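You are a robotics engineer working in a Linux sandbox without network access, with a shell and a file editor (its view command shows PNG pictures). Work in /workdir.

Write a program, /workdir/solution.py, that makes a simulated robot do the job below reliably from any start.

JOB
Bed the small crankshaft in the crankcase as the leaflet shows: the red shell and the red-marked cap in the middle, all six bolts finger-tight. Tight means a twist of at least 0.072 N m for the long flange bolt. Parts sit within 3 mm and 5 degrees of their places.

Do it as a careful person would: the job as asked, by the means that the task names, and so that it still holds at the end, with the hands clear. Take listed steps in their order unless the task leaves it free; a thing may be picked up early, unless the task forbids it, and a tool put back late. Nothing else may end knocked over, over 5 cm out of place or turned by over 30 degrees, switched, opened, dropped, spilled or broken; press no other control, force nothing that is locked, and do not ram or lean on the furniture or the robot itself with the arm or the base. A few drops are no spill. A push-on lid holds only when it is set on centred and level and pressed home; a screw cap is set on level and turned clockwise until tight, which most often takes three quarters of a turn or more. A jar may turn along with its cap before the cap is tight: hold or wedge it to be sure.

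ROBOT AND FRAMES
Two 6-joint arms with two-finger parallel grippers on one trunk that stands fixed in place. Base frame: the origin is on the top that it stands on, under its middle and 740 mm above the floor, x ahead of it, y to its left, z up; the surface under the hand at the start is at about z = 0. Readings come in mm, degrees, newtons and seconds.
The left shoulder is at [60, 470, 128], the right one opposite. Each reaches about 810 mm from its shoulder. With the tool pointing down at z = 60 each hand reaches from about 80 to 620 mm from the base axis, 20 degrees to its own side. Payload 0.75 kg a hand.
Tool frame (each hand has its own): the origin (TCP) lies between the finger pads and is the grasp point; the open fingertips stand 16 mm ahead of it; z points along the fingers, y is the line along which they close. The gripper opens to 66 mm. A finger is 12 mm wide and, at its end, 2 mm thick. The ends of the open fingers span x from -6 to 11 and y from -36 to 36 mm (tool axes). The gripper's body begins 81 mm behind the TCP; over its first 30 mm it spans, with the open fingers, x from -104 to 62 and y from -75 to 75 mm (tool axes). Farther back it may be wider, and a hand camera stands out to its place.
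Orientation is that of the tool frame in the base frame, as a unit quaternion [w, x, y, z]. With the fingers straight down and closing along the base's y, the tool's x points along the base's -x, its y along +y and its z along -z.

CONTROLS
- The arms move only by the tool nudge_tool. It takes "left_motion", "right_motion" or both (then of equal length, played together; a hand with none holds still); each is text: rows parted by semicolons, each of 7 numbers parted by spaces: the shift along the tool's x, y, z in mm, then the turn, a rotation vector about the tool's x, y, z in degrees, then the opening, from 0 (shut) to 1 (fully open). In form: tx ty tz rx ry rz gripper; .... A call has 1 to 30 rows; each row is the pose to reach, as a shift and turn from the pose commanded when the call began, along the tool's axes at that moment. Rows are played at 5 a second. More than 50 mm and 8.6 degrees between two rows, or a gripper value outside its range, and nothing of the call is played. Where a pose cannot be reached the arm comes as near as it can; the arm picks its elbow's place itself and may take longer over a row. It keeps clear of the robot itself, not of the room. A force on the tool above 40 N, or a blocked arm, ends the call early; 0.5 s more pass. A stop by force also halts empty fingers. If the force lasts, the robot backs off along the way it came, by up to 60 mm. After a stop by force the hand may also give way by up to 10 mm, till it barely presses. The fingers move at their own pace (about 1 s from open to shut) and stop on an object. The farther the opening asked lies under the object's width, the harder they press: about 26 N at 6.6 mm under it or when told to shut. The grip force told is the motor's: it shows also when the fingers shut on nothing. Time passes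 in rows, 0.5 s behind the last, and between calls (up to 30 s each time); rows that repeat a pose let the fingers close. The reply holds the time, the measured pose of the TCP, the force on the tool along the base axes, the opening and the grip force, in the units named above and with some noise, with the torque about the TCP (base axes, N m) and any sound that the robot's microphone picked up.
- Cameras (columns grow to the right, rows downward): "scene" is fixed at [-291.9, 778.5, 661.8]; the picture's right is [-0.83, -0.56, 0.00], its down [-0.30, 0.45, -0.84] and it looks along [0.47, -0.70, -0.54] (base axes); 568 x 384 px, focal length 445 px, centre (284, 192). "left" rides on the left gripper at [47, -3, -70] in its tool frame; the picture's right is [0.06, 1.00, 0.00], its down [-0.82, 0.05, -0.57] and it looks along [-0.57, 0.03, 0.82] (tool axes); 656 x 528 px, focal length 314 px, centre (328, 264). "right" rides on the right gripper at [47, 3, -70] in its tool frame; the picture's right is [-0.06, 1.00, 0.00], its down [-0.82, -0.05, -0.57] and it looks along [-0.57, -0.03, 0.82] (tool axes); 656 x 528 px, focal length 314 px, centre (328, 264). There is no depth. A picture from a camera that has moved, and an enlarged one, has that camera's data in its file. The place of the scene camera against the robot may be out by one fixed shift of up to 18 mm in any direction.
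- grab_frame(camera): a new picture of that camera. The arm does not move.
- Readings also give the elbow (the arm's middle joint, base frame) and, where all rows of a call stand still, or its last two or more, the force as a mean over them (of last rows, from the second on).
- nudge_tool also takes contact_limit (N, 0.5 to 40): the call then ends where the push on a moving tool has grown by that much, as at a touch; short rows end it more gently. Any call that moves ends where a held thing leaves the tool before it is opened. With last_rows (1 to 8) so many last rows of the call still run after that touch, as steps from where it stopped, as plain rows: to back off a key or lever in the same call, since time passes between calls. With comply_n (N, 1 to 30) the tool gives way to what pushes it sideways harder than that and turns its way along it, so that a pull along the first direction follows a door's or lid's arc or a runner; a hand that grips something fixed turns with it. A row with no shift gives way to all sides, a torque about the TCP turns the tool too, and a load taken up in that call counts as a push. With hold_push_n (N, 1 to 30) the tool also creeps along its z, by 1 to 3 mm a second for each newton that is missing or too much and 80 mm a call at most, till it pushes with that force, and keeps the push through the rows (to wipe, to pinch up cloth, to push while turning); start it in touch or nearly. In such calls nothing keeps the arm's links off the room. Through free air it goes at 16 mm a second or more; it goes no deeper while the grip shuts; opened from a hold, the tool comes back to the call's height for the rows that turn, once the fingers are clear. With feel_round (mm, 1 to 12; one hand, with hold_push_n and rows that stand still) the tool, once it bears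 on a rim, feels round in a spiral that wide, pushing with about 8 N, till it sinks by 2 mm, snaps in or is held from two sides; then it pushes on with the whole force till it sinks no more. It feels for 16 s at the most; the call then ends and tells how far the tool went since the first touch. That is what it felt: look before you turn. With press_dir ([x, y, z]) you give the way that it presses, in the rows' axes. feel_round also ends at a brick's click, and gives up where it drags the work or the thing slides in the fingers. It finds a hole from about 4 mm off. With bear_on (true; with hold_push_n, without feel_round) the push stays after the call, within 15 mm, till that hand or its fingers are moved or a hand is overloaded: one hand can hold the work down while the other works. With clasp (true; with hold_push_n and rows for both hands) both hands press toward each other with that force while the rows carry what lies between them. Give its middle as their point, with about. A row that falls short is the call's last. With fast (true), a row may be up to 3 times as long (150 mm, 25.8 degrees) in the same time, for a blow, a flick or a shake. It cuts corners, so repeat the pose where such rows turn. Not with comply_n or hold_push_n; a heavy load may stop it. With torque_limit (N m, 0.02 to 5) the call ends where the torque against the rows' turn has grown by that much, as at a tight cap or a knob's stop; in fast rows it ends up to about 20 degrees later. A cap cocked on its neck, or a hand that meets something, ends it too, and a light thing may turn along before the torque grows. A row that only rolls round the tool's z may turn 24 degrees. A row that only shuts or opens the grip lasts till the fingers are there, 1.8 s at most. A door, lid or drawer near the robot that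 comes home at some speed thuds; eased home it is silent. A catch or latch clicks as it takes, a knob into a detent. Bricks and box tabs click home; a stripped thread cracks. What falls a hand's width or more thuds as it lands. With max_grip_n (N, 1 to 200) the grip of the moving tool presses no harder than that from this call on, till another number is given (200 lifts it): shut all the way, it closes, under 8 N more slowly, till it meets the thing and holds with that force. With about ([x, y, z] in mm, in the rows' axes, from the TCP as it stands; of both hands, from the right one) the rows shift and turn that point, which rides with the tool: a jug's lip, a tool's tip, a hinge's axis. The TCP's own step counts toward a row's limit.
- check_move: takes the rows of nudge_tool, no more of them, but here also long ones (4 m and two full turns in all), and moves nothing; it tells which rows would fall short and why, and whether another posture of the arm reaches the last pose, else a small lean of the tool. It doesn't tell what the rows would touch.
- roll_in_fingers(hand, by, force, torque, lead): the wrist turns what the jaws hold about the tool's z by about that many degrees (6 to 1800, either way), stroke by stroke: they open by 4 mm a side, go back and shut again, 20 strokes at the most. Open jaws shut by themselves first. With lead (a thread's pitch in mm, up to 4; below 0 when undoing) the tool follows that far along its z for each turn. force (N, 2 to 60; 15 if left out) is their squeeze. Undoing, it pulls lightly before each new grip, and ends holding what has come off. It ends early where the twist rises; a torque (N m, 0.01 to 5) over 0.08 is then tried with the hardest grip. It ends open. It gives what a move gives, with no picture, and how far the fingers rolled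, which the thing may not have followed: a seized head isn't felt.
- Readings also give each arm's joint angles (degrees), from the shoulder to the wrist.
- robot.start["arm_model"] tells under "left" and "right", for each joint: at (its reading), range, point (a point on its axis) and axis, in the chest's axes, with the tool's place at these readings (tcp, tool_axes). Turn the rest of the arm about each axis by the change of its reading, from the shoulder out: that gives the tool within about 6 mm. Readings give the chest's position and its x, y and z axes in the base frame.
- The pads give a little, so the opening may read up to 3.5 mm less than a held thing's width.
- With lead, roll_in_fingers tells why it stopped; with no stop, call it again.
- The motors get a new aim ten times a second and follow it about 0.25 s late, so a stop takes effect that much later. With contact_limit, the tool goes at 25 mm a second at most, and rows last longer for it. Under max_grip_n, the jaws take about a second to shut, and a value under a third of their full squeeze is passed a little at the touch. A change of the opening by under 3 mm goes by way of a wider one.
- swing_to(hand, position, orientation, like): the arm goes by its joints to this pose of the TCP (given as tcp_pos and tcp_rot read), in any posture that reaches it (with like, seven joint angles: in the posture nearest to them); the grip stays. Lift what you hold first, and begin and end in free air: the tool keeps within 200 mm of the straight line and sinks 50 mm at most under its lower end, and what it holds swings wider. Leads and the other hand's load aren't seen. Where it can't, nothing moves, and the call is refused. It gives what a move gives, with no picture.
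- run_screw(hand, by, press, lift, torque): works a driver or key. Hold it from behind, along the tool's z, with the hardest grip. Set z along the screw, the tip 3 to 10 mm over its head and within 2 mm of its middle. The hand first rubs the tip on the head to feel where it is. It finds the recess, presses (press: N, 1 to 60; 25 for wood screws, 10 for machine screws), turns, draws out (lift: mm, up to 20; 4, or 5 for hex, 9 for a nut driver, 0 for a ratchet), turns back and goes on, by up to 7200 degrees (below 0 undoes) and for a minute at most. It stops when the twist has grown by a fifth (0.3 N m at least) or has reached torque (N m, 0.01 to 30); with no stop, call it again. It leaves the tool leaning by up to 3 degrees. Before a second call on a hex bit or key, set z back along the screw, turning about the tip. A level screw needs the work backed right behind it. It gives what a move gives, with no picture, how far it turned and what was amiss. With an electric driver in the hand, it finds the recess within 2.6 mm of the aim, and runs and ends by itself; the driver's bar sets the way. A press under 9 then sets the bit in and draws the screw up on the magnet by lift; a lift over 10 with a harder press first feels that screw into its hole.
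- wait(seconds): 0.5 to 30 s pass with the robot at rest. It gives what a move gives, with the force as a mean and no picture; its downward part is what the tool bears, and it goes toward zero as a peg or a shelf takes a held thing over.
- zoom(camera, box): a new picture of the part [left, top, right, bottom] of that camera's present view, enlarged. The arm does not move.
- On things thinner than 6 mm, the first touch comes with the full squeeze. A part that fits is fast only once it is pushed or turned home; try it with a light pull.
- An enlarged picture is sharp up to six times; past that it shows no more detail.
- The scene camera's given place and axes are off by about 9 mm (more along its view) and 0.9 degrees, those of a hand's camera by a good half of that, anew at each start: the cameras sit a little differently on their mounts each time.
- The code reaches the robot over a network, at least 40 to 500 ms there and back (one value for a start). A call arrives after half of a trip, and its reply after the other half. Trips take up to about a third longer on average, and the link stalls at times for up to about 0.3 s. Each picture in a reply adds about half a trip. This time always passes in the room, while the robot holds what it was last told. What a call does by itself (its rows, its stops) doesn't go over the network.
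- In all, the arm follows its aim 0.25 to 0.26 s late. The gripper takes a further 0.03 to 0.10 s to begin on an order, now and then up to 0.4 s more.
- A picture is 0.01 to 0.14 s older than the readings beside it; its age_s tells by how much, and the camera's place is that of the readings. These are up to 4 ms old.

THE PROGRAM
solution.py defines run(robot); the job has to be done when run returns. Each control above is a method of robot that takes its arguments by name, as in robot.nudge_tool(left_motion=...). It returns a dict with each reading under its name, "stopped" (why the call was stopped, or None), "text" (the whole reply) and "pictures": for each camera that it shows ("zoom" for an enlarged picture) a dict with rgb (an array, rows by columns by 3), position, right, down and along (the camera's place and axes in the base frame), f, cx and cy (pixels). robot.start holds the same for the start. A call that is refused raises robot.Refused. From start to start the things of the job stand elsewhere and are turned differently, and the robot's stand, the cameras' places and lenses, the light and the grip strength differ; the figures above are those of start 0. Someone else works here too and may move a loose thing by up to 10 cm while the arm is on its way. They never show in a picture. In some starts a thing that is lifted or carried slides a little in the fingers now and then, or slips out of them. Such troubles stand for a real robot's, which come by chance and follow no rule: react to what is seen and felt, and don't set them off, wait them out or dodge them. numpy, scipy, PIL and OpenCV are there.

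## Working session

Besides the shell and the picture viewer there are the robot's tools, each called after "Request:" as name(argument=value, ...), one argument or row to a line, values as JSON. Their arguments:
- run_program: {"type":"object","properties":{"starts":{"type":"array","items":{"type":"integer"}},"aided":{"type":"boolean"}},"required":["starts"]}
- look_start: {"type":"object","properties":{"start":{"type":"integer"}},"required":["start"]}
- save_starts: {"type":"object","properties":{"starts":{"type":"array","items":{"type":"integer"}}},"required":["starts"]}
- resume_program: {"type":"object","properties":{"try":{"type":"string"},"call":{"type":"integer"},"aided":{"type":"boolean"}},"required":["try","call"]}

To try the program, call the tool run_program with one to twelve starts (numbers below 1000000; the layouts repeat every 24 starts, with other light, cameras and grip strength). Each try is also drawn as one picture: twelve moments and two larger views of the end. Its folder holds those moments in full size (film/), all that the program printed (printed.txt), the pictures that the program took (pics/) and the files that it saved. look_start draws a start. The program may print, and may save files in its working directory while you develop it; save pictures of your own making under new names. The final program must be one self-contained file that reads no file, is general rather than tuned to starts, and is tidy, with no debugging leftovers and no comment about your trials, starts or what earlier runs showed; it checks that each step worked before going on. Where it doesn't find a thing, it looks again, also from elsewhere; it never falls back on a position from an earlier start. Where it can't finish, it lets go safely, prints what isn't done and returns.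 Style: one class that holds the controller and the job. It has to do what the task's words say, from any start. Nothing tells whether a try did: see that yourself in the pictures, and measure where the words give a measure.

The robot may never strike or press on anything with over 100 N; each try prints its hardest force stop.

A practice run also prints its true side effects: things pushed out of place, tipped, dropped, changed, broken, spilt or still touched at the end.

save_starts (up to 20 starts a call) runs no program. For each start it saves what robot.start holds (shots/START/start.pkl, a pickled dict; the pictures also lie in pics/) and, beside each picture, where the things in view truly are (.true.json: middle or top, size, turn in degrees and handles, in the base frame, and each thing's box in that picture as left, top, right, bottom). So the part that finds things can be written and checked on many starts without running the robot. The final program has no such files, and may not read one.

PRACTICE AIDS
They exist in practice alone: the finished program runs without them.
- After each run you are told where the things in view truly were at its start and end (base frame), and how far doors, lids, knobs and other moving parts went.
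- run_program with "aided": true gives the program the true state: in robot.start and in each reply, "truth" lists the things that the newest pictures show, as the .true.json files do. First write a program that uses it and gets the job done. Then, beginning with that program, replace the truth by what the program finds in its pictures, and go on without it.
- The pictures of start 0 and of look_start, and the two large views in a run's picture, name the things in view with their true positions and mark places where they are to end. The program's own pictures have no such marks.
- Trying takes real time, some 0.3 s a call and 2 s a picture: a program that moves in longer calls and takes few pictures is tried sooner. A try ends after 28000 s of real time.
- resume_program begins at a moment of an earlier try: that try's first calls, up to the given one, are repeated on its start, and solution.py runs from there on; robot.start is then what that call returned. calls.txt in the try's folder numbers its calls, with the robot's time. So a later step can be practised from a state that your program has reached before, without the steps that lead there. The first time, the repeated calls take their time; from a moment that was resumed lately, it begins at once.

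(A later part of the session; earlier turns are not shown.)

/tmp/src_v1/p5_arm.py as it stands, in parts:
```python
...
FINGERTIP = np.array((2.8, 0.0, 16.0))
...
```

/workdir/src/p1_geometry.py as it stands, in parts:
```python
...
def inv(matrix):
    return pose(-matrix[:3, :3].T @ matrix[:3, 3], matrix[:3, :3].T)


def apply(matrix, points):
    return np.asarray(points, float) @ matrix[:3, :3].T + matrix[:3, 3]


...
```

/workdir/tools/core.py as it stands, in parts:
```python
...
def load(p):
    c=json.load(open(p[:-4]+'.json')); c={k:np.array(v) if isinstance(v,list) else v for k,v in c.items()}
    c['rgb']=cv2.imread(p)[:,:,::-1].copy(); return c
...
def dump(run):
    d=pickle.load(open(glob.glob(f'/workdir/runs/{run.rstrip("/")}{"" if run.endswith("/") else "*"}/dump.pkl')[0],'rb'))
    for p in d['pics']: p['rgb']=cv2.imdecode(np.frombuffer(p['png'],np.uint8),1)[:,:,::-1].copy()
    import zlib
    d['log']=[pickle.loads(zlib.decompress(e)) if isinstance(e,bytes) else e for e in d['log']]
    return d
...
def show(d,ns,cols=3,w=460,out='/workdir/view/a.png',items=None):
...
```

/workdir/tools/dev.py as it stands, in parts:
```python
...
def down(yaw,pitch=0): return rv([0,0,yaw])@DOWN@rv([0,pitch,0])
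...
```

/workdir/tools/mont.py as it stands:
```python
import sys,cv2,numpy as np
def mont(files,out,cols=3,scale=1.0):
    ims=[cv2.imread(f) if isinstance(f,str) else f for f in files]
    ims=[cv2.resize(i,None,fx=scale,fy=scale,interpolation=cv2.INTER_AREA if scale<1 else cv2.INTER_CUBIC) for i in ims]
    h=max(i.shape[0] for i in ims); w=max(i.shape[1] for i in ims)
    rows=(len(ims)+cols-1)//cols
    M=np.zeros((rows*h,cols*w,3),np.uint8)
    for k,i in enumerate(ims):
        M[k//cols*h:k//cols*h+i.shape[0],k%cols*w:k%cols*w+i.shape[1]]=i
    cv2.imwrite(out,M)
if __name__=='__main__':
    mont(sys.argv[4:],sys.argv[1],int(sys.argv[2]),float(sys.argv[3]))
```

```bash
cd /workdir; cat > /tmp/q.py <<'E'
import sys; sys.path.insert(0,'tools')
from core import *
d=dump('045_start116/')
def pr(lo,hi,only=None):
    for n,c,a,r in d['log']:
        if lo<=n<=hi and 'left_tcp_pos' in r and (only is None or n in only):
            p=np.array(r['left_tcp_pos'])
            b=[(t['centre'],t['yaw'],t['tilt']) for t in r.get('truth') or [] if 'bolt' in t['name'] and 'holder' not in t['name'] and np.linalg.norm(np.array(t['centre'])-p)<55]
            w,x,y,z=r['left_tcp_rot']; R=Rotation.from_quat((x,y,z,w)).as_matrix()
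            print(n,c[:5],r['left_tcp_pos'],(R[:2,2]*57.3).round(1),r['left_ft_force'],r['left_finger_gap'],b)
pr(608,624); pr(672,690,(672,673,674,675,676,677,678,679,680,686,687)); pr(726,731); print(); pr(806,828,(806,807,808,809,810,811,812,813,814,815,816,817,826,827,828)); pr(849,858)
show(d,[616,678,814,818],cols=2,w=600)
E
python3 /tmp/q.py
```

```text
608 nudge [131.8, 25.6, 125.2] [ 1.9 -0.3] [-0.4, 0.8, -0.6] 23.1 [([133.0, 30.0, 93.0], -151.0, 0)]
609 nudge [131.8, 25.1, 125.2] [ 1.9 -0.5] [-1.5, 0.5, 0.7] 11.6 [([133.0, 30.0, 93.0], -151.0, 0)]
610 nudge [130.6, 24.9, 125.3] [ 1.8 -0.5] [0.3, 1.8, 0.6] 12.9 [([133.0, 30.0, 93.0], -148.0, 0)]
611 nudge [130.6, 24.9, 125.3] [ 1.9 -0.5] [-0.2, 1.9, -0.3] 12.9 [([133.0, 30.0, 93.0], -148.0, 0)]
612 nudge [133.2, 24.9, 169.5] [ 1.9 -1. ] [0.8, -3.0, 1.3] 11.9 [([137.0, 30.0, 137.0], -133.0, 1)]
613 nudge [132.8, 25.7, 193.2] [ 1.9 -1. ] [-0.8, 4.0, -1.6] 11.9 [([136.0, 31.0, 161.0], -133.0, 1)]
614 nudge [133.1, 216.5, 192.9] [ 2.1 -0.4] [0.1, 1.0, 0.9] 11.9 [([135.0, 221.0, 160.0], -152.0, 0)]
615 wait [133.1, 216.5, 192.9] [ 2.1 -0.4] [0.2, 0.3, 1.3] 11.8 [([135.0, 221.0, 160.0], -152.0, 0)]
617 nudge [182.5, 91.2, 188.3] [7.7 0.7] [0.2, -1.4, -1.5] 11.8 [([189.0, 97.0, 155.0], -152.0, 6)]
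618 nudge [182.7, 91.3, 159.3] [7.4 0.4] [1.5, -6.0, -0.8] 11.8 [([189.0, 97.0, 127.0], -151.0, 6)]
619 wait [182.7, 91.4, 159.4] [7.4 0.4] [1.9, -5.4, -0.3] 11.8 [([189.0, 97.0, 127.0], -151.0, 6)]
621 nudge [183.1, 90.8, 158.8] [ 7.8 -0.3] [0.5, -2.8, 1.1] 11.8 [([189.0, 96.0, 126.0], -151.0, 6)]
622 nudge [182.7, 89.6, 157.9] [ 7.9 -1.2] [-1.4, 3.3, 9.3] 11.9 [([189.0, 95.0, 125.0], -151.0, 6)]
623 nudge [181.6, 91.0, 157.8] [ 7.7 -0.1] [0.0, 0.2, -1.6] 11.9 [([188.0, 96.0, 125.0], -151.0, 6)]
624 nudge [181.6, 89.4, 157.3] [ 8.1 -1.2] [0.1, -2.0, 13.2] 12.0 [([188.0, 95.0, 125.0], -150.0, 7)]
672 nudge [186.6, 90.5, 158.3] [ 7.9 -0.3] [-0.7, 1.0, -0.3] 11.8 [([193.0, 96.0, 126.0], -150.0, 6)]
673 nudge [187.1, 89.0, 157.2] [ 8.1 -1. ] [-0.4, -2.2, 10.5] 11.9 [([193.0, 94.0, 125.0], -150.0, 6)]
674 nudge [182.3, 91.0, 163.1] [7.5 0.2] [-1.4, 6.0, -4.0] 11.8 [([188.0, 97.0, 131.0], -150.0, 6)]
675 nudge [181.8, 90.5, 190.6] [7.4 0.2] [-1.3, 3.0, -2.6] 11.8 [([188.0, 96.0, 159.0], -150.0, 6)]
676 nudge [133.0, 216.3, 193.5] [ 2.3 -0.4] [-0.5, -1.2, 0.9] 11.8 [([135.0, 221.0, 161.0], -150.0, 1)]
677 wait [133.0, 216.3, 193.4] [ 2.3 -0.4] [0.5, -0.4, 0.2] 11.8 [([135.0, 221.0, 161.0], -150.0, 1)]
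679 nudge [184.0, 89.9, 190.1] [ 8.  -0.2] [0.1, -1.1, -1.7] 11.8 [([190.0, 95.0, 158.0], -150.0, 6)]
680 nudge [184.1, 89.8, 160.0] [ 8.2 -0.2] [1.3, -3.6, -0.7] 11.8 [([191.0, 95.0, 128.0], -150.0, 6)]
686 nudge [183.2, 91.0, 157.2] [ 8.1 -0.6] [0.3, -2.5, 1.4] 11.8 [([189.0, 96.0, 125.0], -150.0, 6)]
687 nudge [183.0, 89.9, 156.7] [ 8.5 -1.7] [1.1, -3.2, 12.1] 11.8 [([190.0, 95.0, 125.0], -150.0, 7)]
726 nudge [180.4, 90.8, 157.7] [ 8.2 -0.8] [1.6, -2.4, 0.9] 11.8 [([187.0, 96.0, 126.0], -150.0, 6)]
727 nudge [179.7, 91.0, 157.8] [ 8.2 -0.8] [-1.6, 2.0, -1.7] 11.8 [([186.0, 96.0, 126.0], -150.0, 6)]
728 nudge [178.6, 90.3, 146.3] [ 7.9 -0.7] [0.2, -2.2, -2.2] 11.8 [([185.0, 95.0, 115.0], -150.0, 6)]
729 nudge [180.0, 90.1, 133.0] [ 8.2 -0.9] [0.8, -2.4, 2.0] 11.8 [([186.0, 95.0, 101.0], -150.0, 4)]
730 nudge [180.0, 91.0, 132.2] [ 8.2 -0.9] [-0.2, 3.5, -0.6] 11.8 [([186.0, 96.0, 100.0], -150.0, 4)]
731 nudge [180.2, 90.1, 127.6] [ 8.2 -0.9] [0.3, -2.4, 4.0] 11.8 [([186.0, 95.0, 96.0], -151.0, 3)]

806 nudge [131.4, 25.9, 126.8] [ 2.  -0.3] [-0.3, 1.1, -0.2] 23.0 [([133.0, 30.0, 93.0], -91.0, 0)]
807 nudge [132.3, 25.2, 126.8] [ 2.1 -0.5] [0.9, -4.0, 0.1] 11.6 [([134.0, 30.0, 93.0], -90.0, 0)]
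808 nudge [131.9, 25.4, 126.8] [ 2.  -0.4] [0.0, 2.2, 0.6] 11.6 [([133.0, 30.0, 93.0], -70.0, 0)]
809 nudge [132.0, 25.4, 126.9] [ 2.  -0.4] [0.3, -0.5, 0.5] 11.6 [([133.0, 30.0, 93.0], -70.0, 0)]
810 nudge [131.5, 24.3, 170.5] [ 1.9 -0.7] [1.2, -6.4, 1.3] 11.6 [([133.0, 29.0, 136.0], -70.0, 0)]
811 nudge [131.4, 25.9, 191.4] [ 2.1 -0.4] [-1.4, 8.8, -4.8] 11.6 [([133.0, 31.0, 157.0], -70.0, 0)]
812 nudge [132.9, 216.9, 191.3] [ 1.9 -0.1] [-1.3, 0.3, 0.6] 11.6 [([132.0, 221.0, 156.0], -90.0, 0)]
813 wait [132.9, 216.9, 191.3] [ 1.9 -0.1] [-0.5, -0.2, 0.1] 11.6 [([132.0, 221.0, 156.0], -90.0, 0)]
815 nudge [130.9, 89.0, 190.8] [12.8 -0.3] [0.4, -3.6, -0.9] 11.6 [([139.0, 95.0, 156.0], -90.0, 11)]
816 nudge [129.0, 89.9, 166.5] [12.9 -0.7] [-0.5, -0.5, -1.7] 11.6 [([137.0, 96.0, 132.0], -90.0, 11)]
817 wait [129.0, 89.9, 166.6] [12.9 -0.7] [-0.2, -0.7, -0.9] 11.6 [([137.0, 96.0, 132.0], -90.0, 11)]
826 nudge [128.5, 89.9, 162.9] [12.8 -0.8] [0.5, 2.2, -1.4] 11.6 [([137.0, 96.0, 128.0], -90.0, 11)]
827 nudge [128.6, 87.5, 160.1] [12.9 -1.7] [-0.7, -4.5, 11.1] 11.7 [([137.0, 94.0, 125.0], -90.0, 11)]
828 nudge [125.6, 91.0, 161.5] [12.5 -0.5] [-0.8, 4.7, -2.2] 11.7 [([134.0, 98.0, 127.0], -90.0, 11)]
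849 nudge [128.1, 91.5, 161.4] [12.4 -0.6] [-0.2, 3.9, -2.3] 11.8 [([138.0, 98.0, 127.0], -89.0, 14)]
850 nudge [128.0, 90.9, 156.4] [12.9 -1. ] [-0.6, -0.2, 5.0] 11.8 [([138.0, 98.0, 123.0], -89.0, 16)]
851 nudge [122.9, 86.9, 153.1] [12.7 -3.3] [-3.5, -1.5, 19.6] 12.6 [([136.0, 95.0, 122.0], -86.0, 24)]
852 nudge [122.4, 87.0, 153.2] [12.7 -3.4] [-5.1, 2.3, 18.6] 12.5 [([135.0, 94.0, 122.0], -86.0, 25)]
853 nudge [122.0, 87.0, 152.9] [12.6 -3.4] [-4.4, -0.2, 23.1] 12.7 [([135.0, 94.0, 122.0], -86.0, 25)]
854 nudge [120.7, 87.5, 151.8] [12.4 -3.2] [-5.8, -0.4, 21.0] 11.6 [([134.0, 93.0, 121.0], -89.0, 28)]
855 nudge [120.4, 87.2, 151.6] [12.4 -3.3] [-4.4, 3.8, 19.2] 11.6 [([134.0, 92.0, 121.0], -89.0, 28)]
856 nudge [119.4, 85.7, 150.9] [12.3 -4.1] [-6.4, 6.2, 21.8] 11.6 [([134.0, 90.0, 121.0], -89.0, 30)]
857 nudge [119.2, 85.4, 151.0] [12.3 -4.2] [-0.5, -1.9, 2.8] 11.5 [([134.0, 90.0, 121.0], -89.0, 30)]
858 nudge [118.4, 84.7, 151.2] [12.3 -4.5] [0.9, -3.7, 2.3] 22.6 []
```

View /workdir/view/a.png

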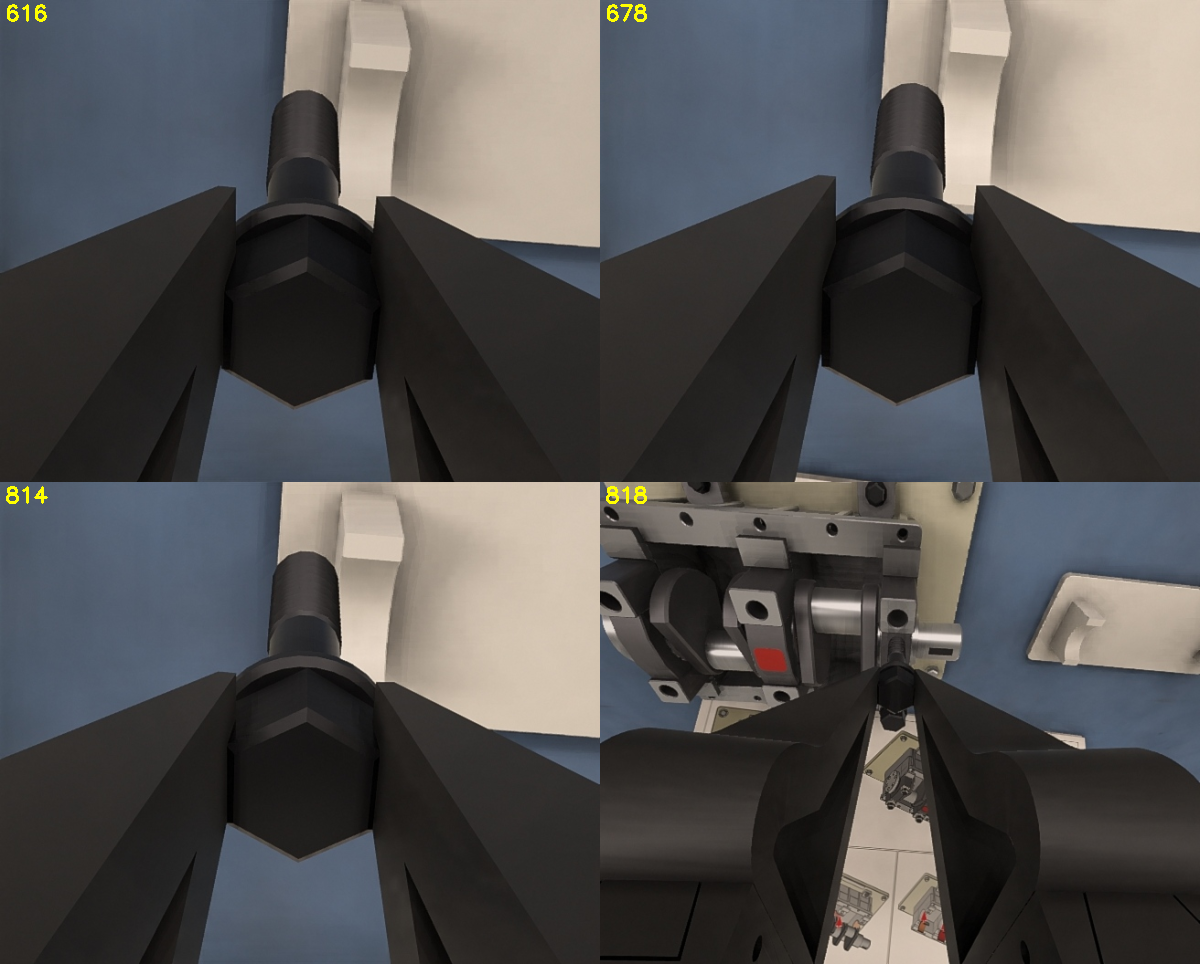

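```bash
cd /workdir; cat > tools/heldset.py <<'E'
import sys; sys.path.insert(0,'/workdir/tools')
from core import *
import re,zlib
out=[]
for run in sorted(glob.glob('/workdir/runs/039_start*')+glob.glob('/workdir/runs/04[045]_start*')+glob.glob('/workdir/runs/04[6-9]_start*')):
    try: d=pickle.load(open(run+'/dump.pkl','rb'))
    except Exception: continue
    pics={p['n']:p for p in d['pics']}; log={}
    for e in d['log']:
        e=pickle.loads(zlib.decompress(e)); log[e[0]]=e
    for l in open(run+'/notes.txt'):
        m=re.match(r'(\d+) t\d+  held bolt (\S+) \[(.*)\]',l)
        if not m: continue
        n=int(m.group(1)); p=pics[n]; T=p['tool']; tip=apply(T,FINGERTIP)
        b=[t for k in (n,n-1) for t in log[k][3].get('truth') or [] if 'bolt' in t['name'] and 'holder' not in t['name'] and np.linalg.norm(np.array(t['centre'])-tip)<45]
        if not b: continue
        out.append(dict(run=run.split('/')[-1],n=n,pic=p,share=float(m.group(2)),e=np.array([float(v) for v in m.group(3).split()]),true=apply(inv(T),np.array(b[0]['centre'])),tilt=b[0]['tilt'],yaw=b[0]['yaw'],mount=d['state']['mount'][p['hand']]))
pickle.dump(out,open('/workdir/tools/heldset.pkl','wb'))
print(len(out))
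A=np.array([o['true'] for o in out]); print('median true',np.median(A,0),'sd',A.std(0))
for o in out:
    r=[x['true'] for x in out if x['run']==o['run'] and x['pic']['hand']==o['pic']['hand']]
    dv=o['true']-np.median(A,0)
    if o['tilt']>1 or np.hypot(*o['e'][3:5])>1.5 or abs(o['e'][2])>1.5 or abs(dv[2])>1.8 or abs(dv[0])>2.2: print(o['run'],o['n'],o['pic']['hand'][0],o['share'],'meas dz',o['e'][2],'swing',round(np.hypot(*o['e'][3:5]),1),'| true d',dv.round(1),'tilt',o['tilt'],'n',len(r))
E
python3 tools/heldset.py; sed -n '/^def bolt_shape/,/^def /p' src/p3_models.py
```

```text
295
median true [ 1.73 -0.33 35.21] sd [4.36 1.1  1.1 ]
039_start11 617 l 0.77 meas dz -0.0 swing 0.1 | true d [2.3 1.6 1.3] tilt 1 n 7
039_start11 708 l 0.8 meas dz -0.0 swing 0.2 | true d [1.6 1.  2.1] tilt 0 n 7
039_start11 750 l 0.76 meas dz -0.0 swing 0.1 | true d [2.2 2.  1.8] tilt 1 n 7
039_start11 848 l 0.81 meas dz -0.0 swing 0.1 | true d [1.9 1.7 2.7] tilt 0 n 7
039_start11 895 l 0.8 meas dz -0.0 swing 0.3 | true d [1.  1.1 3.4] tilt 0 n 7
039_start12 515 r 0.77 meas dz 0.2 swing 0.5 | true d [-5.7  0.3  0.2] tilt 1 n 8
039_start12 571 r 0.72 meas dz -1.8 swing 0.1 | true d [-4.3 -0.3 -0.7] tilt 1 n 8
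039_start12 617 r 0.78 meas dz 0.0 swing 0.2 | true d [-6.   0.2 -0.4] tilt 0 n 8
039_start12 674 r 0.79 meas dz 0.0 swing 0.2 | true d [-4.4 -0.3 -0.8] tilt 1 n 8
039_start12 712 r 0.79 meas dz -0.0 swing 0.3 | true d [-4.9  0.5 -0.6] tilt 0 n 8
039_start12 758 r 0.8 meas dz 0.0 swing 0.2 | true d [-5.6  0.3 -0.2] tilt 0 n 8
039_start12 799 r 0.73 meas dz 1.8 swing 1.0 | true d [-5.3 -0.2 -1.8] tilt 0 n 8
039_start12 837 r 0.66 meas dz 0.8 swing 1.0 | true d [-4.1  0.4 -2.2] tilt 0 n 8
039_start13 619 l 0.8 meas dz 0.6 swing 1.0 | true d [ 4.2  0.6 -2.1] tilt 0 n 5
039_start13 738 l 0.79 meas dz 0.2 swing 1.0 | true d [ 3.2  0.6 -1.2] tilt 0 n 5
039_start13 846 l 0.77 meas dz -0.0 swing 1.0 | true d [ 3.8  1.  -1. ] tilt 0 n 5
039_start13 971 l 0.81 meas dz 1.5 swing 1.1 | true d [ 4.1  1.5 -2.1] tilt 0 n 5
039_start13 1019 l 0.79 meas dz 1.3 swing 1.0 | true d [ 4.2  0.7 -1.4] tilt 0 n 5
039_start16 710 l 0.79 meas dz 0.0 swing 0.1 | true d [-4.3  0.4 -0.7] tilt 0 n 6
039_start16 771 l 0.79 meas dz 0.0 swing 0.4 | true d [-3.7  0.9 -1.6] tilt 1 n 6
039_start16 816 l 0.85 meas dz 0.2 swing 0.9 | true d [-4.2  0.6 -0.3] tilt 1 n 6
039_start16 885 l 0.82 meas dz 2.2 swing 1.0 | true d [-4.2  0.2 -1.4] tilt 0 n 6
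039_start16 933 l 0.82 meas dz 0.0 swing 0.3 | true d [-4.   0.4 -1.5] tilt 1 n 6
039_start16 989 l 0.8 meas dz 0.0 swing 0.5 | true d [-4.6  0.3 -0.4] tilt 1 n 6
039_start21 475 r 0.75 meas dz -0.0 swing 0.2 | true d [-3.7 -0.   0.1] tilt 1 n 6
039_start21 521 r 0.74 meas dz -0.0 swing 0.1 | true d [-2.4 -0.1  0.1] tilt 1 n 6
039_start21 557 r 0.79 meas dz -0.0 swing 0.4 | true d [-3.2 -0.4  0.5] tilt 0 n 6
039_start21 601 r 0.73 meas dz -0.0 swing 0.3 | true d [-2.8 -0.5  1.3] tilt 1 n 6
039_start21 653 r 0.75 meas dz -0.0 swing 0.2 | true d [-3.   0.2  0.8] tilt 1 n 6
039_start21 694 r 0.76 meas dz -0.0 swing 0.3 | true d [-2.6  0.2  0.6] tilt 0 n 6
039_start3 537 r 0.78 meas dz 0.0 swing 0.1 | true d [-6.8 -0.5  0.3] tilt 1 n 4
039_start3 586 l 0.79 meas dz 1.2 swing 0.5 | true d [-7.2  0.2  1.8] tilt 1 n 3
039_start3 629 r 0.78 meas dz 0.0 swing 0.2 | true d [-6.9 -0.6  0.7] tilt 1 n 4
039_start3 676 l 0.77 meas dz 0.0 swing 0.2 | true d [-6.5  0.9  0.8] tilt 0 n 3
039_start3 718 r 0.77 meas dz -0.0 swing 0.3 | true d [-6.4 -0.3 -1. ] tilt 1 n 4
039_start3 763 l 0.78 meas dz 0.0 swing 0.4 | true d [-6.7  0.1  2.2] tilt 0 n 3
039_start3 819 r 0.76 meas dz 0.0 swing 0.1 | true d [-7.  -0.3  0.5] tilt 1 n 4
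039_start4 524 r 0.82 meas dz 0.9 swing 1.0 | true d [ 3.8 -0.3  0.2] tilt 1 n 6
039_start4 1035 r 0.77 meas dz 0.0 swing 0.3 | true d [ 4.3 -1.6 -0. ] tilt 0 n 6
039_start4 1073 r 0.76 meas dz 0.0 swing 0.0 | true d [ 4.4 -0.8 -0.4] tilt 1 n 6
039_start4 1122 r 0.77 meas dz 0.0 swing 0.1 | true d [ 4.3 -0.5 -0.5] tilt 1 n 6
039_start4 1171 r 0.75 meas dz 0.0 swing 0.1 | true d [ 5.  -0.2 -1. ] tilt 1 n 6
039_start4 1210 r 0.78 meas dz 0.0 swing 0.2 | true d [ 4.3 -0.3 -0.8] tilt 1 n 6
039_start42 668 r 0.71 meas dz -1.0 swing 0.2 | true d [ 7.1 -0.7 -0.7] tilt 1 n 6
039_start42 718 r 0.77 meas dz -0.4 swing 0.5 | true d [ 6.7 -1.  -0.6] tilt 0 n 6
039_start42 766 r 0.75 meas dz -0.6 swing 0.7 | true d [ 7.  -0.7 -0.6] tilt 1 n 6
039_start42 825 r 0.73 meas dz -0.7 swing 0.7 | true d [ 7.2 -1.  -1.1] tilt 0 n 6
039_start42 866 r 0.8 meas dz 1.2 swing 1.8 | true d [ 6.1 -1.1 -1.4] tilt 1 n 6
039_start42 914 r 0.77 meas dz -0.5 swing 0.8 | true d [ 8.  -0.6 -0.8] tilt 0 n 6
039_start45 736 r 0.77 meas dz 0.9 swing 0.9 | true d [-3.8  0.5  0.3] tilt 0 n 6
039_start45 780 r 0.78 meas dz 0.0 swing 0.2 | true d [-2.6  0.7  0.6] tilt 0 n 6
039_start45 856 r 0.76 meas dz 0.0 swing 0.2 | true d [-3.8 -0.3  0.9] tilt 0 n 6
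039_start45 908 r 0.68 meas dz -0.5 swing 1.0 | true d [-2.8 -0.4  0.2] tilt 1 n 6
039_start45 1113 r 0.69 meas dz -2.2 swing 1.0 | true d [-3.3 -0.4  3.3] tilt 0 n 6
039_start45 1162 r 0.73 meas dz -0.0 swing 0.1 | true d [-4.   0.3  0.8] tilt 1 n 6
040_start13 731 l 0.73 meas dz 0.0 swing 0.1 | true d [ 3.3  0.9 -0.1] tilt 0 n 4
040_start13 848 l 0.79 meas dz -0.3 swing 1.0 | true d [ 3.5  1.3 -0.5] tilt 0 n 4
040_start13 954 l 0.78 meas dz -0.3 swing 1.1 | true d [ 3.4  0.5 -0.4] tilt 0 n 4
040_start13 1056 l 0.78 meas dz -0.0 swing 0.3 | true d [3.8 1.  1. ] tilt 0 n 4
040_start14 675 r 0.78 meas dz -0.0 swing 0.1 | true d [-3.2  0.2 -0.3] tilt 1 n 6
040_start14 804 l 0.77 meas dz 0.0 swing 0.3 | true d [ 0.9 -0.7  2.4] tilt 0 n 2
040_start14 851 r 0.77 meas dz -0.0 swing 0.2 | true d [-3.5 -0.3  0.4] tilt 0 n 6
040_start14 909 l 0.78 meas dz 0.0 swing 0.3 | true d [ 0.5 -0.3  2. ] tilt 0 n 2
040_start14 960 r 0.79 meas dz -0.0 swing 0.2 | true d [-3.3 -0.1 -0.5] tilt 0 n 6
040_start14 1004 r 0.77 meas dz -0.0 swing 0.1 | true d [-3.2  0.1 -0.5] tilt 0 n 6
040_start14 1055 r 0.76 meas dz -0.0 swing 0.0 | true d [-3.6  0.6 -0. ] tilt 1 n 6
040_start14 1119 r 0.76 meas dz -0.0 swing 0.1 | true d [-3.5 -0.3 -0.1] tilt 0 n 6
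040_start3 581 r 0.79 meas dz -0.0 swing 0.1 | true d [-7.2 -0.7 -0.2] tilt 1 n 6
040_start3 631 l 0.77 meas dz 0.0 swing 0.4 | true d [-6.6 -0.3  1.7] tilt 0 n 4
040_start3 680 r 0.74 meas dz 0.0 swing 0.1 | true d [-6.6 -0.1  0.5] tilt 1 n 6
040_start3 727 l 0.77 meas dz -0.4 swing 0.7 | true d [-6.6  0.3  3.5] tilt 0 n 4
040_start3 774 r 0.78 meas dz 0.0 swing 0.0 | true d [-6.7 -0.6  0. ] tilt 1 n 6
040_start3 812 l 0.82 meas dz -1.0 swing 1.1 | true d [-6.8  0.   0.3] tilt 0 n 4
040_start3 851 r 0.75 meas dz 0.0 swing 0.2 | true d [-6.9 -0.6  0.9] tilt 1 n 6
040_start3 929 l 0.8 meas dz 0.0 swing 0.3 | true d [-6.7 -0.   1.4] tilt 0 n 4
040_start3 976 r 0.71 meas dz 1.2 swing 0.5 | true d [-7.3 -0.1 -0.4] tilt 0 n 6
040_start3 1021 r 0.74 meas dz 0.0 swing 0.0 | true d [-7.6 -1.   0.5] tilt 1 n 6
040_start35 603 l 0.77 meas dz 0.0 swing 0.1 | true d [1.2 0.2 1.9] tilt 0 n 6
040_start35 689 l 0.85 meas dz 0.9 swing 0.7 | true d [ 0.6 -0.3  2.1] tilt 0 n 6
040_start37 590 l 0.75 meas dz 0.9 swing 0.7 | true d [ 3.   0.9 -0.1] tilt 0 n 4
040_start37 703 l 0.75 meas dz 0.1 swing 1.0 | true d [4.3 1.3 0.2] tilt 0 n 4
040_start37 787 l 0.77 meas dz 0.3 swing 1.0 | true d [ 3.2  1.5 -1.1] tilt 0 n 4
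040_start37 873 l 0.72 meas dz 0.3 swing 0.9 | true d [ 4.3  1.6 -0.7] tilt 1 n 4
040_start4 525 r 0.74 meas dz 1.2 swing 1.2 | true d [ 3.9 -0.7  0.7] tilt 1 n 6
040_start4 567 r 0.78 meas dz -0.0 swing 0.0 | true d [ 4.8 -1.1  0.2] tilt 1 n 6
040_start4 613 r 0.77 meas dz -0.0 swing 0.1 | true d [ 4.2 -0.7 -0.4] tilt 1 n 6
040_start4 664 r 0.8 meas dz -0.0 swing 0.3 | true d [ 5.2 -0.6  1.3] tilt 0 n 6
040_start4 711 r 0.76 meas dz 0.0 swing 0.1 | true d [ 4.7 -1.3 -0.8] tilt 1 n 6
040_start4 757 r 0.75 meas dz 0.0 swing 0.1 | true d [ 4.3 -1.2 -0.3] tilt 0 n 6
040_start42 632 r 0.73 meas dz -0.1 swing 0.1 | true d [ 6.6 -0.3 -1.1] tilt 1 n 6
040_start42 688 r 0.74 meas dz -0.7 swing 0.5 | true d [ 6.4 -0.8 -0.6] tilt 0 n 6
040_start42 734 r 0.72 meas dz -0.5 swing 0.3 | true d [ 7.1 -0.9 -0.5] tilt 1 n 6
040_start42 791 r 0.72 meas dz -0.7 swing 0.2 | true d [ 7.3 -1.  -0.7] tilt 1 n 6
040_start42 850 r 0.7 meas dz -0.1 swing 0.3 | true d [ 7.  -1.1 -1.6] tilt 1 n 6
040_start42 888 r 0.7 meas dz -0.1 swing 0.5 | true d [ 7.4 -1.2 -1.2] tilt 0 n 6
040_start43 816 l 0.71 meas dz -0.0 swing 0.5 | true d [11.3  0.2  0.4] tilt 0 n 4
040_start43 931 l 0.72 meas dz -0.1 swing 0.4 | true d [10.1  0.4  2. ] tilt 0 n 4
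040_start43 1022 l 0.72 meas dz -0.0 swing 0.4 | true d [9.4 0.5 2.5] tilt 0 n 4
040_start43 1116 l 0.75 meas dz -0.0 swing 0.3 | true d [10.1  0.5  3.1] tilt 0 n 4
040_start45 531 r 0.64 meas dz -1.0 swing 1.2 | true d [-3.   0.3  0.3] tilt 1 n 6
040_start45 590 r 0.76 meas dz -0.0 swing 0.1 | true d [-3.2 -0.7  0.5] tilt 1 n 6
040_start45 631 r 0.72 meas dz 0.0 swing 0.1 | true d [-3.8 -0.3  0.7] tilt 1 n 6
040_start45 673 r 0.75 meas dz -0.0 swing 0.1 | true d [-3.7 -0.4  1.1] tilt 1 n 6
040_start45 724 r 0.76 meas dz -0.0 swing 0.2 | true d [-4.  -0.3  0.1] tilt 1 n 6
040_start45 761 r 0.78 meas dz -0.6 swing 1.1 | true d [-3.2 -0.1  0.2] tilt 1 n 6
044_start110 832 r 0.75 meas dz 0.0 swing 0.3 | true d [-2.3 -0.7  0.8] tilt 1 n 6
044_start110 876 l 0.78 meas dz 0.0 swing 0.4 | true d [ 1.9 -1.2  2.5] tilt 0 n 2
044_start110 928 r 0.72 meas dz -0.0 swing 0.2 | true d [-3.5 -0.7  1.2] tilt 1 n 6
044_start110 991 l 0.71 meas dz 0.0 swing 0.4 | true d [ 2.1 -0.7  2.4] tilt 0 n 2
044_start110 1042 r 0.76 meas dz -1.3 swing 0.9 | true d [-3.7 -1.6  2.4] tilt 1 n 6
044_start110 1092 r 0.77 meas dz -0.0 swing 0.1 | true d [-3.1 -0.7  0.8] tilt 0 n 6
044_start110 1136 r 0.73 meas dz -0.0 swing 0.1 | true d [-4.  -1.1  1.4] tilt 1 n 6
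044_start110 1185 r 0.62 meas dz -0.0 swing 0.0 | true d [-3.1 -1.1  1.1] tilt 2 n 6
044_start111 591 r 0.83 meas dz 0.8 swing 0.8 | true d [ 4.4 -1.   0.3] tilt 0 n 6
044_start111 664 r 0.79 meas dz 0.2 swing 0.9 | true d [ 4.  -0.7  0.7] tilt 0 n 6
044_start111 707 r 0.74 meas dz -0.0 swing 0.4 | true d [ 4.8 -0.4  1.6] tilt 0 n 6
044_start111 765 r 0.78 meas dz -0.0 swing 0.2 | true d [ 4.5 -1.   0.1] tilt 0 n 6
044_start111 825 r 0.74 meas dz 0.8 swing 0.5 | true d [ 3.7 -0.3  0.1] tilt 1 n 6
044_start111 899 r 0.82 meas dz 0.2 swing 0.8 | true d [ 4.1 -0.5  0.8] tilt 0 n 6
044_start112 483 l 0.81 meas dz 0.0 swing 0.4 | true d [-4.1  0.5 -0.3] tilt 1 n 6
044_start112 523 l 0.81 meas dz -0.6 swing 0.9 | true d [-4.6  0.6  1.6] tilt 0 n 6
044_start112 585 l 0.78 meas dz 0.1 swing 0.1 | true d [-4.2  1.  -0.8] tilt 0 n 6
044_start112 629 l 0.84 meas dz -0.8 swing 0.8 | true d [-4.4 -0.   1.7] tilt 1 n 6
044_start112 673 l 0.81 meas dz 0.0 swing 0.3 | true d [-4.4  0.8 -0.1] tilt 0 n 6
044_start112 721 l 0.77 meas dz 0.0 swing 0.2 | true d [-4.7  0.1 -0.3] tilt 0 n 6
044_start113 432 r 0.75 meas dz -0.0 swing 0.1 | true d [-3.2 -1.2  0. ] tilt 1 n 6
044_start113 469 r 0.81 meas dz 0.0 swing 0.3 | true d [-3.7 -0.4  0.2] tilt 0 n 6
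044_start113 511 r 0.66 meas dz -0.0 swing 1.0 | true d [-4.1 -0.8 -0.2] tilt 1 n 6
044_start113 557 r 0.69 meas dz -0.0 swing 0.1 | true d [-4.1 -1.5 -0.2] tilt 0 n 6
044_start113 606 r 0.8 meas dz 0.0 swing 0.2 | true d [-3.  -1.1 -0.1] tilt 0 n 6
044_start113 652 r 0.77 meas dz -0.0 swing 0.1 | true d [-4.  -1.  -0.8] tilt 1 n 6
044_start114 609 r 0.8 meas dz 0.2 swing 0.8 | true d [ 7.9 -0.7 -0.2] tilt 0 n 6
044_start114 653 r 0.66 meas dz -1.5 swing 0.2 | true d [ 8.5 -1.2 -1. ] tilt 1 n 6
044_start114 698 r 0.81 meas dz 0.3 swing 0.9 | true d [ 8.8 -0.4 -1.6] tilt 0 n 6
044_start114 750 r 0.84 meas dz 0.4 swing 1.6 | true d [ 7.4 -1.1 -1.2] tilt 1 n 6
044_start114 793 r 0.74 meas dz 0.0 swing 0.6 | true d [ 8.  -0.6 -0.5] tilt 1 n 6
044_start114 843 r 0.83 meas dz 0.3 swing 1.8 | true d [ 7.8 -1.2 -1.5] tilt 1 n 6
044_start115 779 l 0.77 meas dz -0.8 swing 0.4 | true d [ 8.2 -0.1  3.6] tilt 0 n 4
044_start115 952 l 0.8 meas dz 1.1 swing 0.6 | true d [ 8.3 -0.4  1.4] tilt 0 n 4
044_start115 1050 l 0.75 meas dz -0.0 swing 0.6 | true d [ 9.2 -0.6  1.9] tilt 0 n 4
044_start115 1154 l 0.76 meas dz -0.0 swing 0.5 | true d [8.9 0.1 1.3] tilt 0 n 4
044_start116 650 r 0.78 meas dz 1.6 swing 0.9 | true d [-1.6  2.2 -0.8] tilt 1 n 6
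044_start116 958 l 0.68 meas dz -0.0 swing 0.3 | true d [-4.2  2.1  0.4] tilt 0 n 2
044_start116 999 r 0.81 meas dz 1.9 swing 0.4 | true d [-1.9  1.8 -0.6] tilt 0 n 6
044_start116 1046 l 0.65 meas dz -0.0 swing 0.2 | true d [-4.6  2.1  1. ] tilt 0 n 2
044_start117 756 r 0.78 meas dz -0.0 swing 0.1 | true d [-3.3  0.1  0. ] tilt 0 n 6
044_start118 715 l 0.77 meas dz 0.3 swing 1.1 | true d [ 1.2 -1.  -2. ] tilt 0 n 4
044_start118 764 r 0.73 meas dz -0.0 swing 0.2 | true d [-2.4 -2.5 -0.2] tilt 1 n 6
044_start118 820 l 0.75 meas dz 0.6 swing 1.0 | true d [ 1.6 -1.6 -2.5] tilt 0 n 4
044_start118 1018 l 0.77 meas dz -0.1 swing 1.2 | true d [ 0.8 -1.1 -2.1] tilt 0 n 4
045_start110 629 r 0.73 meas dz -0.1 swing 0.6 | true d [-2.3  0.1  0.3] tilt 1 n 6
045_start110 680 l 0.63 meas dz -0.5 swing 0.9 | true d [ 1.1 -1.2  3.1] tilt 0 n 2
045_start110 731 r 0.75 meas dz -3.7 swing 1.3 | true d [-3.2 -0.6  2.5] tilt 0 n 6
045_start110 782 l 0.68 meas dz -0.6 swing 1.2 | true d [ 2.3 -1.2  1.5] tilt 0 n 2
045_start110 910 r 0.71 meas dz -3.1 swing 1.7 | true d [-2.  -0.3  1.8] tilt 0 n 6
045_start110 953 r 0.78 meas dz -0.0 swing 0.1 | true d [-2.7 -0.4  0.8] tilt 0 n 6
045_start114 904 r 0.82 meas dz 0.4 swing 1.7 | true d [ 7.9 -1.4 -0.5] tilt 0 n 7
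045_start114 950 r 0.8 meas dz 0.2 swing 0.8 | true d [ 7.4 -1.1  0.8] tilt 0 n 7
045_start114 1044 r 0.78 meas dz -0.1 swing 1.8 | true d [ 7.5 -2.  -0.4] tilt 2 n 7
045_start114 1153 r 0.7 meas dz -1.0 swing 1.4 | true d [ 6.5 -1.4 -1.2] tilt 2 n 7
045_start114 1257 r 0.74 meas dz 0.0 swing 0.2 | true d [ 7.3 -1.6 -0.9] tilt 1 n 7
045_start114 1342 r 0.74 meas dz 0.4 swing 1.5 | true d [ 7.2 -1.9 -1.2] tilt 2 n 7
045_start114 1409 r 0.8 meas dz 0.5 swing 1.4 | true d [ 8.2 -1.2 -1.5] tilt 0 n 7
045_start115 705 l 0.78 meas dz -0.1 swing 0.5 | true d [ 9.4 -0.3  1.5] tilt 0 n 4
045_start115 842 l 0.65 meas dz 3.8 swing 2.6 | true d [ 6.  -0.3  1. ] tilt 0 n 4
045_start115 931 l 0.63 meas dz 2.3 swing 2.7 | true d [ 6.4 -0.2  1.1] tilt 1 n 4
045_start115 1035 l 0.77 meas dz 0.0 swing 0.3 | true d [ 8.6 -0.8  1.5] tilt 0 n 4
045_start116 559 r 0.76 meas dz 1.7 swing 0.9 | true d [-1.9  2.2 -0.1] tilt 1 n 7
045_start116 616 l 0.68 meas dz 3.5 swing 5.9 | true d [-6.4  2.1 -1.6] tilt 0 n 4
045_start116 678 l 0.74 meas dz 0.5 swing 0.7 | true d [-6.5  2.1 -2. ] tilt 1 n 4
045_start116 814 l 0.75 meas dz -0.5 swing 11.1 | true d [-3.7  1.2  0.7] tilt 0 n 4
045_start116 1332 l 0.65 meas dz -0.6 swing 1.0 | true d [-3.4  1.8  0.3] tilt 0 n 4
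045_start120 526 r 0.73 meas dz -0.1 swing 0.2 | true d [ 3.6  0.8 -0.1] tilt 1 n 6
045_start120 572 r 0.74 meas dz -0.0 swing 0.1 | true d [ 4.  -0.   0.3] tilt 1 n 6
045_start120 617 r 0.59 meas dz -0.0 swing 0.0 | true d [ 3.3 -0.3 -0.5] tilt 2 n 6
045_start120 667 r 0.68 meas dz -0.0 swing 0.3 | true d [ 5.   0.8 -0. ] tilt 0 n 6
045_start120 708 r 0.74 meas dz -0.0 swing 0.2 | true d [ 3.8  0.8 -0.2] tilt 1 n 6
045_start120 756 r 0.74 meas dz -0.0 swing 0.1 | true d [4.5 0.3 0.7] tilt 1 n 6
045_start121 607 r 0.75 meas dz -0.0 swing 0.4 | true d [-2.6  0.8  0.9] tilt 0 n 6
045_start121 654 r 0.79 meas dz -0.0 swing 0.4 | true d [-4.1 -0.1  0.3] tilt 0 n 6
045_start121 705 r 0.8 meas dz -0.0 swing 0.2 | true d [-3.5  0.2  0.8] tilt 0 n 6
045_start121 751 r 0.79 meas dz -0.0 swing 0.1 | true d [-3.8  0.5 -0.3] tilt 0 n 6
045_start121 804 r 0.71 meas dz -0.0 swing 0.3 | true d [-3.4  0.   0.9] tilt 0 n 6
045_start121 849 r 0.79 meas dz -0.0 swing 0.2 | true d [-3.2  0.7  0.3] tilt 0 n 6
045_start122 642 r 0.66 meas dz -1.6 swing 1.1 | true d [-0.2 -3.2  1.4] tilt 0 n 6
045_start123 661 r 0.65 meas dz -0.0 swing 0.3 | true d [-6.7  0.  -0.1] tilt 0 n 6
045_start123 708 l 0.79 meas dz 5.0 swing 1.2 | true d [-7.6 -0.3  0.3] tilt 0 n 4
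045_start123 769 r 0.79 meas dz -0.0 swing 0.2 | true d [-6.8 -0.8  0.2] tilt 0 n 6
045_start123 809 l 0.79 meas dz -0.1 swing 0.9 | true d [-6.   0.4 -0.2] tilt 0 n 4
045_start123 864 r 0.81 meas dz -0.0 swing 0.2 | true d [-6.1  0.1  0.6] tilt 0 n 6
045_start123 934 l 0.73 meas dz 0.1 swing 0.9 | true d [-5.6  0.6  1.4] tilt 0 n 4
045_start123 980 r 0.78 meas dz -0.0 swing 0.1 | true d [-6.9  0.1  0.5] tilt 0 n 6
045_start123 1029 l 0.62 meas dz 0.0 swing 0.3 | true d [-5.1  0.6  0.4] tilt 0 n 4
045_start123 1077 r 0.76 meas dz -0.0 swing 0.2 | true d [-6.9 -0.9  0.5] tilt 0 n 6
045_start123 1124 r 0.76 meas dz -0.0 swing 0.1 | true d [-7.4 -0.8  1.2] tilt 1 n 6
045_start124 522 r 0.77 meas dz 2.0 swing 0.7 | true d [ 3.  -1.2 -0.5] tilt 1 n 6
045_start124 582 r 0.77 meas dz 0.0 swing 0.1 | true d [ 4.8 -1.7 -0.6] tilt 1 n 6
045_start124 622 r 0.77 meas dz 0.0 swing 0.2 | true d [ 4.5 -1.3 -0.2] tilt 1 n 6
045_start124 689 r 0.76 meas dz 0.0 swing 0.2 | true d [ 4.1 -1.   0.3] tilt 1 n 6
045_start124 730 r 0.79 meas dz 0.8 swing 0.8 | true d [ 4.4 -1.2  0. ] tilt 0 n 6
045_start124 775 r 0.76 meas dz 0.0 swing 0.1 | true d [ 4.1 -2.4 -0.2] tilt 1 n 6
045_start125 538 r 0.66 meas dz -1.8 swing 1.6 | true d [-2.4  1.3 -0.2] tilt 0 n 6
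045_start125 589 r 0.77 meas dz -1.6 swing 1.3 | true d [-3.7  1.6  2.2] tilt 0 n 6
045_start125 639 r 0.65 meas dz -2.1 swing 1.5 | true d [-1.7  0.8 -0.6] tilt 0 n 6
045_start125 685 r 0.79 meas dz -0.0 swing 0.1 | true d [-2.5  1.3 -1.1] tilt 0 n 6
045_start125 731 r 0.77 meas dz -0.0 swing 0.3 | true d [-3.9  1.6 -0.4] tilt 0 n 6
045_start125 782 r 0.81 meas dz -0.0 swing 0.2 | true d [-3.4  0.7 -1.2] tilt 1 n 6
def bolt_shape():
    """The origin is under the flange; two flats of the head face along y."""
    angle = np.radians(np.arange(7) * 60)
    corners = np.c_[np.cos(angle), np.sin(angle), 0 * angle] / np.cos(np.pi / 6)
    levels = ((6.5, 1.4, 1), (6.5, 9.2, 0), (5.87, 10.45, 0))
    edges = [line(flat * a + z * Z, flat * b + z * Z, unit(a + b), facing * unit(a + b), step=1)
             for a, b in zip(corners, corners[1:]) for flat, z, facing in levels]
    edges += [arc(0.5 * Z, 8.3, cue=DARK, step=1), arc(1.4 * Z, 7.55, step=1), arc(-39.5 * Z, 3.4, cue=DARK, step=0.7)]
    solids = [solid([flat * corner + z * Z for corner in corners[:6] for flat, z, _ in levels]),
              rod(0 * Z, 0.9 * Z, 8.5, 20), rod(-39 * Z, 0 * Z, 3.4)]
    return shape(edges, solids, [(-38.5 * Z, -14 * Z, 3.4, DARK)])


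def finger_shape(gap):
```

```bash
cd /workdir; sed -n '/^def match_edges/,$p' src/p2_edges.py; sed -n '/^def sweep/,/^def /p' src/p4_search.py
```

```text
def match_edges(picture, edges, place, reach):
    """For each sample the offset (pixels) of the likeliest edge nearby and its weight."""
    pixels, normals, seen = edge_geometry(picture, edges, place)
    strength = edge_strength(picture, pixels, normals, edges[:, 12], int(np.ceil(reach)) + 1)
    before, middle, after = strength[:, :-2], strength[:, 1:-1], strength[:, 2:]
    offsets = np.arange(middle.shape[1]) - middle.shape[1] // 2
    offsets = offsets + np.clip(0.5 * (before - after) / np.minimum(before - 2 * middle + after, -1e-6), -0.5, 0.5)
    worth = np.where((middle >= before) & (middle > after) & (middle > 0.22), middle / (middle + 1.0), 0)
    best = (worth * np.exp(-0.7 * (offsets / reach) ** 2)).argmax(1)
    rows = np.arange(len(edges))
    return offsets[rows, best], worth[rows, best], normals, seen


def edge_jacobian(picture, edges, place, normals, seen):
    """Pixels moved along each normal for a twist of the model in its own frame."""
    along = np.c_[normals, -(normals * seen[:, :2]).sum(1) / seen[:, 2]] * picture["f"] / seen[:, 2:]
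    along = along @ place[:3, :3]
    return np.hstack([along, np.radians(np.cross(edges[:, :3], along))])


def level_spread(place, across, height, yaw):
    """The spread, in its own frame, of a model that may shift and turn on a level surface."""
    axes = np.abs(place[:3, :3].T)
    return np.r_[axes @ (across, across, height), axes @ (0.3, 0.3, yaw)]


def fit_model(views, model, guess, spread, reach=2.5, prior=None):
    """Draws a model onto its edges in views: pairs of a picture and what hides things in it.

    Poses are in the first camera's frame. spread is how far (mm, degrees, in the model's frame) the
    pose may lie from the prior, reach how far (mm) edges are looked for at first. Gives the pose, the
    share of the samples that found their edge and their number."""
    place = guess.copy()
    prior = guess if prior is None else prior
    stiff = np.diag(1 / np.array(spread, float) ** 2)
    frames = [inv(picture["camera"]) @ views[0][0]["camera"] for picture, _ in views]
    for stage in np.geomspace(reach, min(reach, 0.5), 4):
        shown = [visible_edges(picture, model, frame @ place, others)
                 for (picture, others), frame in zip(views, frames)]
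        count = sum(len(edges) for edges in shown)
        if min(len(edges) for edges in shown) < 12:
            return place, 0.0, count
        for _ in range(3):
            rows = []
            for (picture, _), frame, edges in zip(views, frames, shown):
                scale = picture["f"] / np.median(apply(frame @ place, edges[:, :3])[:, 2])
                pixels = max(stage * scale, 2.0)
                offset, worth, normals, seen = match_edges(picture, edges, frame @ place, pixels)
                rows.append(np.c_[edge_jacobian(picture, edges, frame @ place, normals, seen), offset, worth,
                                  np.full((len(edges), 3), (pixels, np.hypot(0.25 * scale, 0.7), 0.3 * scale + 0.4))])
            rows = np.vstack(rows)
            jacobian, (offset, worth, pixels, noise, tolerance) = rows[:, :6], rows[:, 6:].T
            step = np.zeros(6)
            for _ in range(4):
                miss = offset - jacobian @ step
                weight = worth / (1 + (miss / (0.4 * pixels)) ** 2) ** 2 / noise ** 2
                step = np.linalg.solve(jacobian.T @ (jacobian * weight[:, None]) + stiff,
                                       jacobian.T @ (weight * offset) - stiff @ untwist(inv(prior) @ place))
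            place = place @ twist(step)
            share = float(np.mean((worth > 0) & (np.abs(offset - jacobian @ step) < tolerance)))
    return place, share, count
def sweep(picture, model, places, offsets, others=(), step=2.0, count=3):
    """The poses whose edges lie best on the picture's, among the places moved by each of the offsets.

    All is in the camera's frame; step is the offsets' spacing."""
    scale = picture["f"] / max(places[0][2, 3], 50)
    shrink = max(1, int(round(scale * step / 2.6)))
    maps, found = direction_maps(picture, shrink), []
    for place in places:
        edges = visible_edges(picture, model, place, others, 300)
        if len(edges) < 12:
            continue
        _, normals, seen = edge_geometry(picture, edges, place)
        layers = np.round(np.arctan2(normals[:, 1], normals[:, 0]) * 8 / np.pi).astype(int) % 8
        pixels = ((project(picture, seen + offsets[:, None]) + 0.5) / shrink + 0.5).astype(int)
        pixels = np.clip(pixels, 0, np.array(maps.shape[:0:-1]) - 1)
        scores = maps[layers, pixels[..., 1], pixels[..., 0]].mean(1)
        found.append((scores.max(), pose(offsets[scores.argmax()]) @ place))
    return sorted(found, key=lambda entry: -entry[0])[:count]


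def grid(first, second, half, step):
```

```bash
cd /workdir; sed -i '/^A=np.array/,$d' tools/heldset.py; cat > /tmp/q.py <<'E'
import sys; sys.path.insert(0,'/workdir/tools')
import glob,pickle,zlib,re,numpy as np
ok=[];down=[]
for run in sorted(glob.glob('/workdir/runs/04[045]_start*')):
    d=pickle.load(open(run+'/dump.pkl','rb')); log={}
    for e in d['log']:
        e=pickle.loads(zlib.decompress(e)); log[e[0]]=e
    L=open(run+'/notes.txt').read().split('\n')
    for i,l in enumerate(L):
        m=re.match(r'(\d+) t\d+  hole \[',l)
        if not m: continue
        n=int(m.group(1)); s=re.match(r'(\d+) t\d+   settle \w+ \d+ \[(.*)\] z (\S+)',L[i-1])
        if not s or int(s.group(1))!=n-1: continue
        h='left' if 'left_motion' in log[n][2] else 'right'
        ez=float(s.group(2).split()[2]); z0=log[n-1][3][h+'_tcp_pos'][2]; 
        ok.append((34-ez+log[n][3][h+'_tcp_pos'][2]-z0,run[-12:],n)); down.append((34-ez+log[n+1][3][h+'_tcp_pos'][2]-z0,run[-12:],n))
for v in (ok,down):
    a=np.array([o[0] for o in v]); print(len(a),np.percentile(a,[0,5,50,95,99]).round(1),[(round(x[0],1),)+x[1:] for x in sorted(v)[-6:]])
E
python3 /tmp/q.py
```

```text
226 [19.3 21.4 23.2 25.3 26.1] [(25.8, '/040_start43', 1084), (25.9, '045_start114', 1171), (26.0, '/040_start13', 699), (26.1, '044_start117', 676), (26.9, '/040_start13', 1014), (28.0, '045_start116', 850)]
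226 [2.6 4.3 6.3 8.7 9.2] [(9.0, '/040_start14', 967), (9.0, '/040_start43', 883), (9.0, '045_start115', 1161), (9.3, '045_start123', 775), (21.9, '045_start116', 1226), (24.7, '045_start116', 850)]
```

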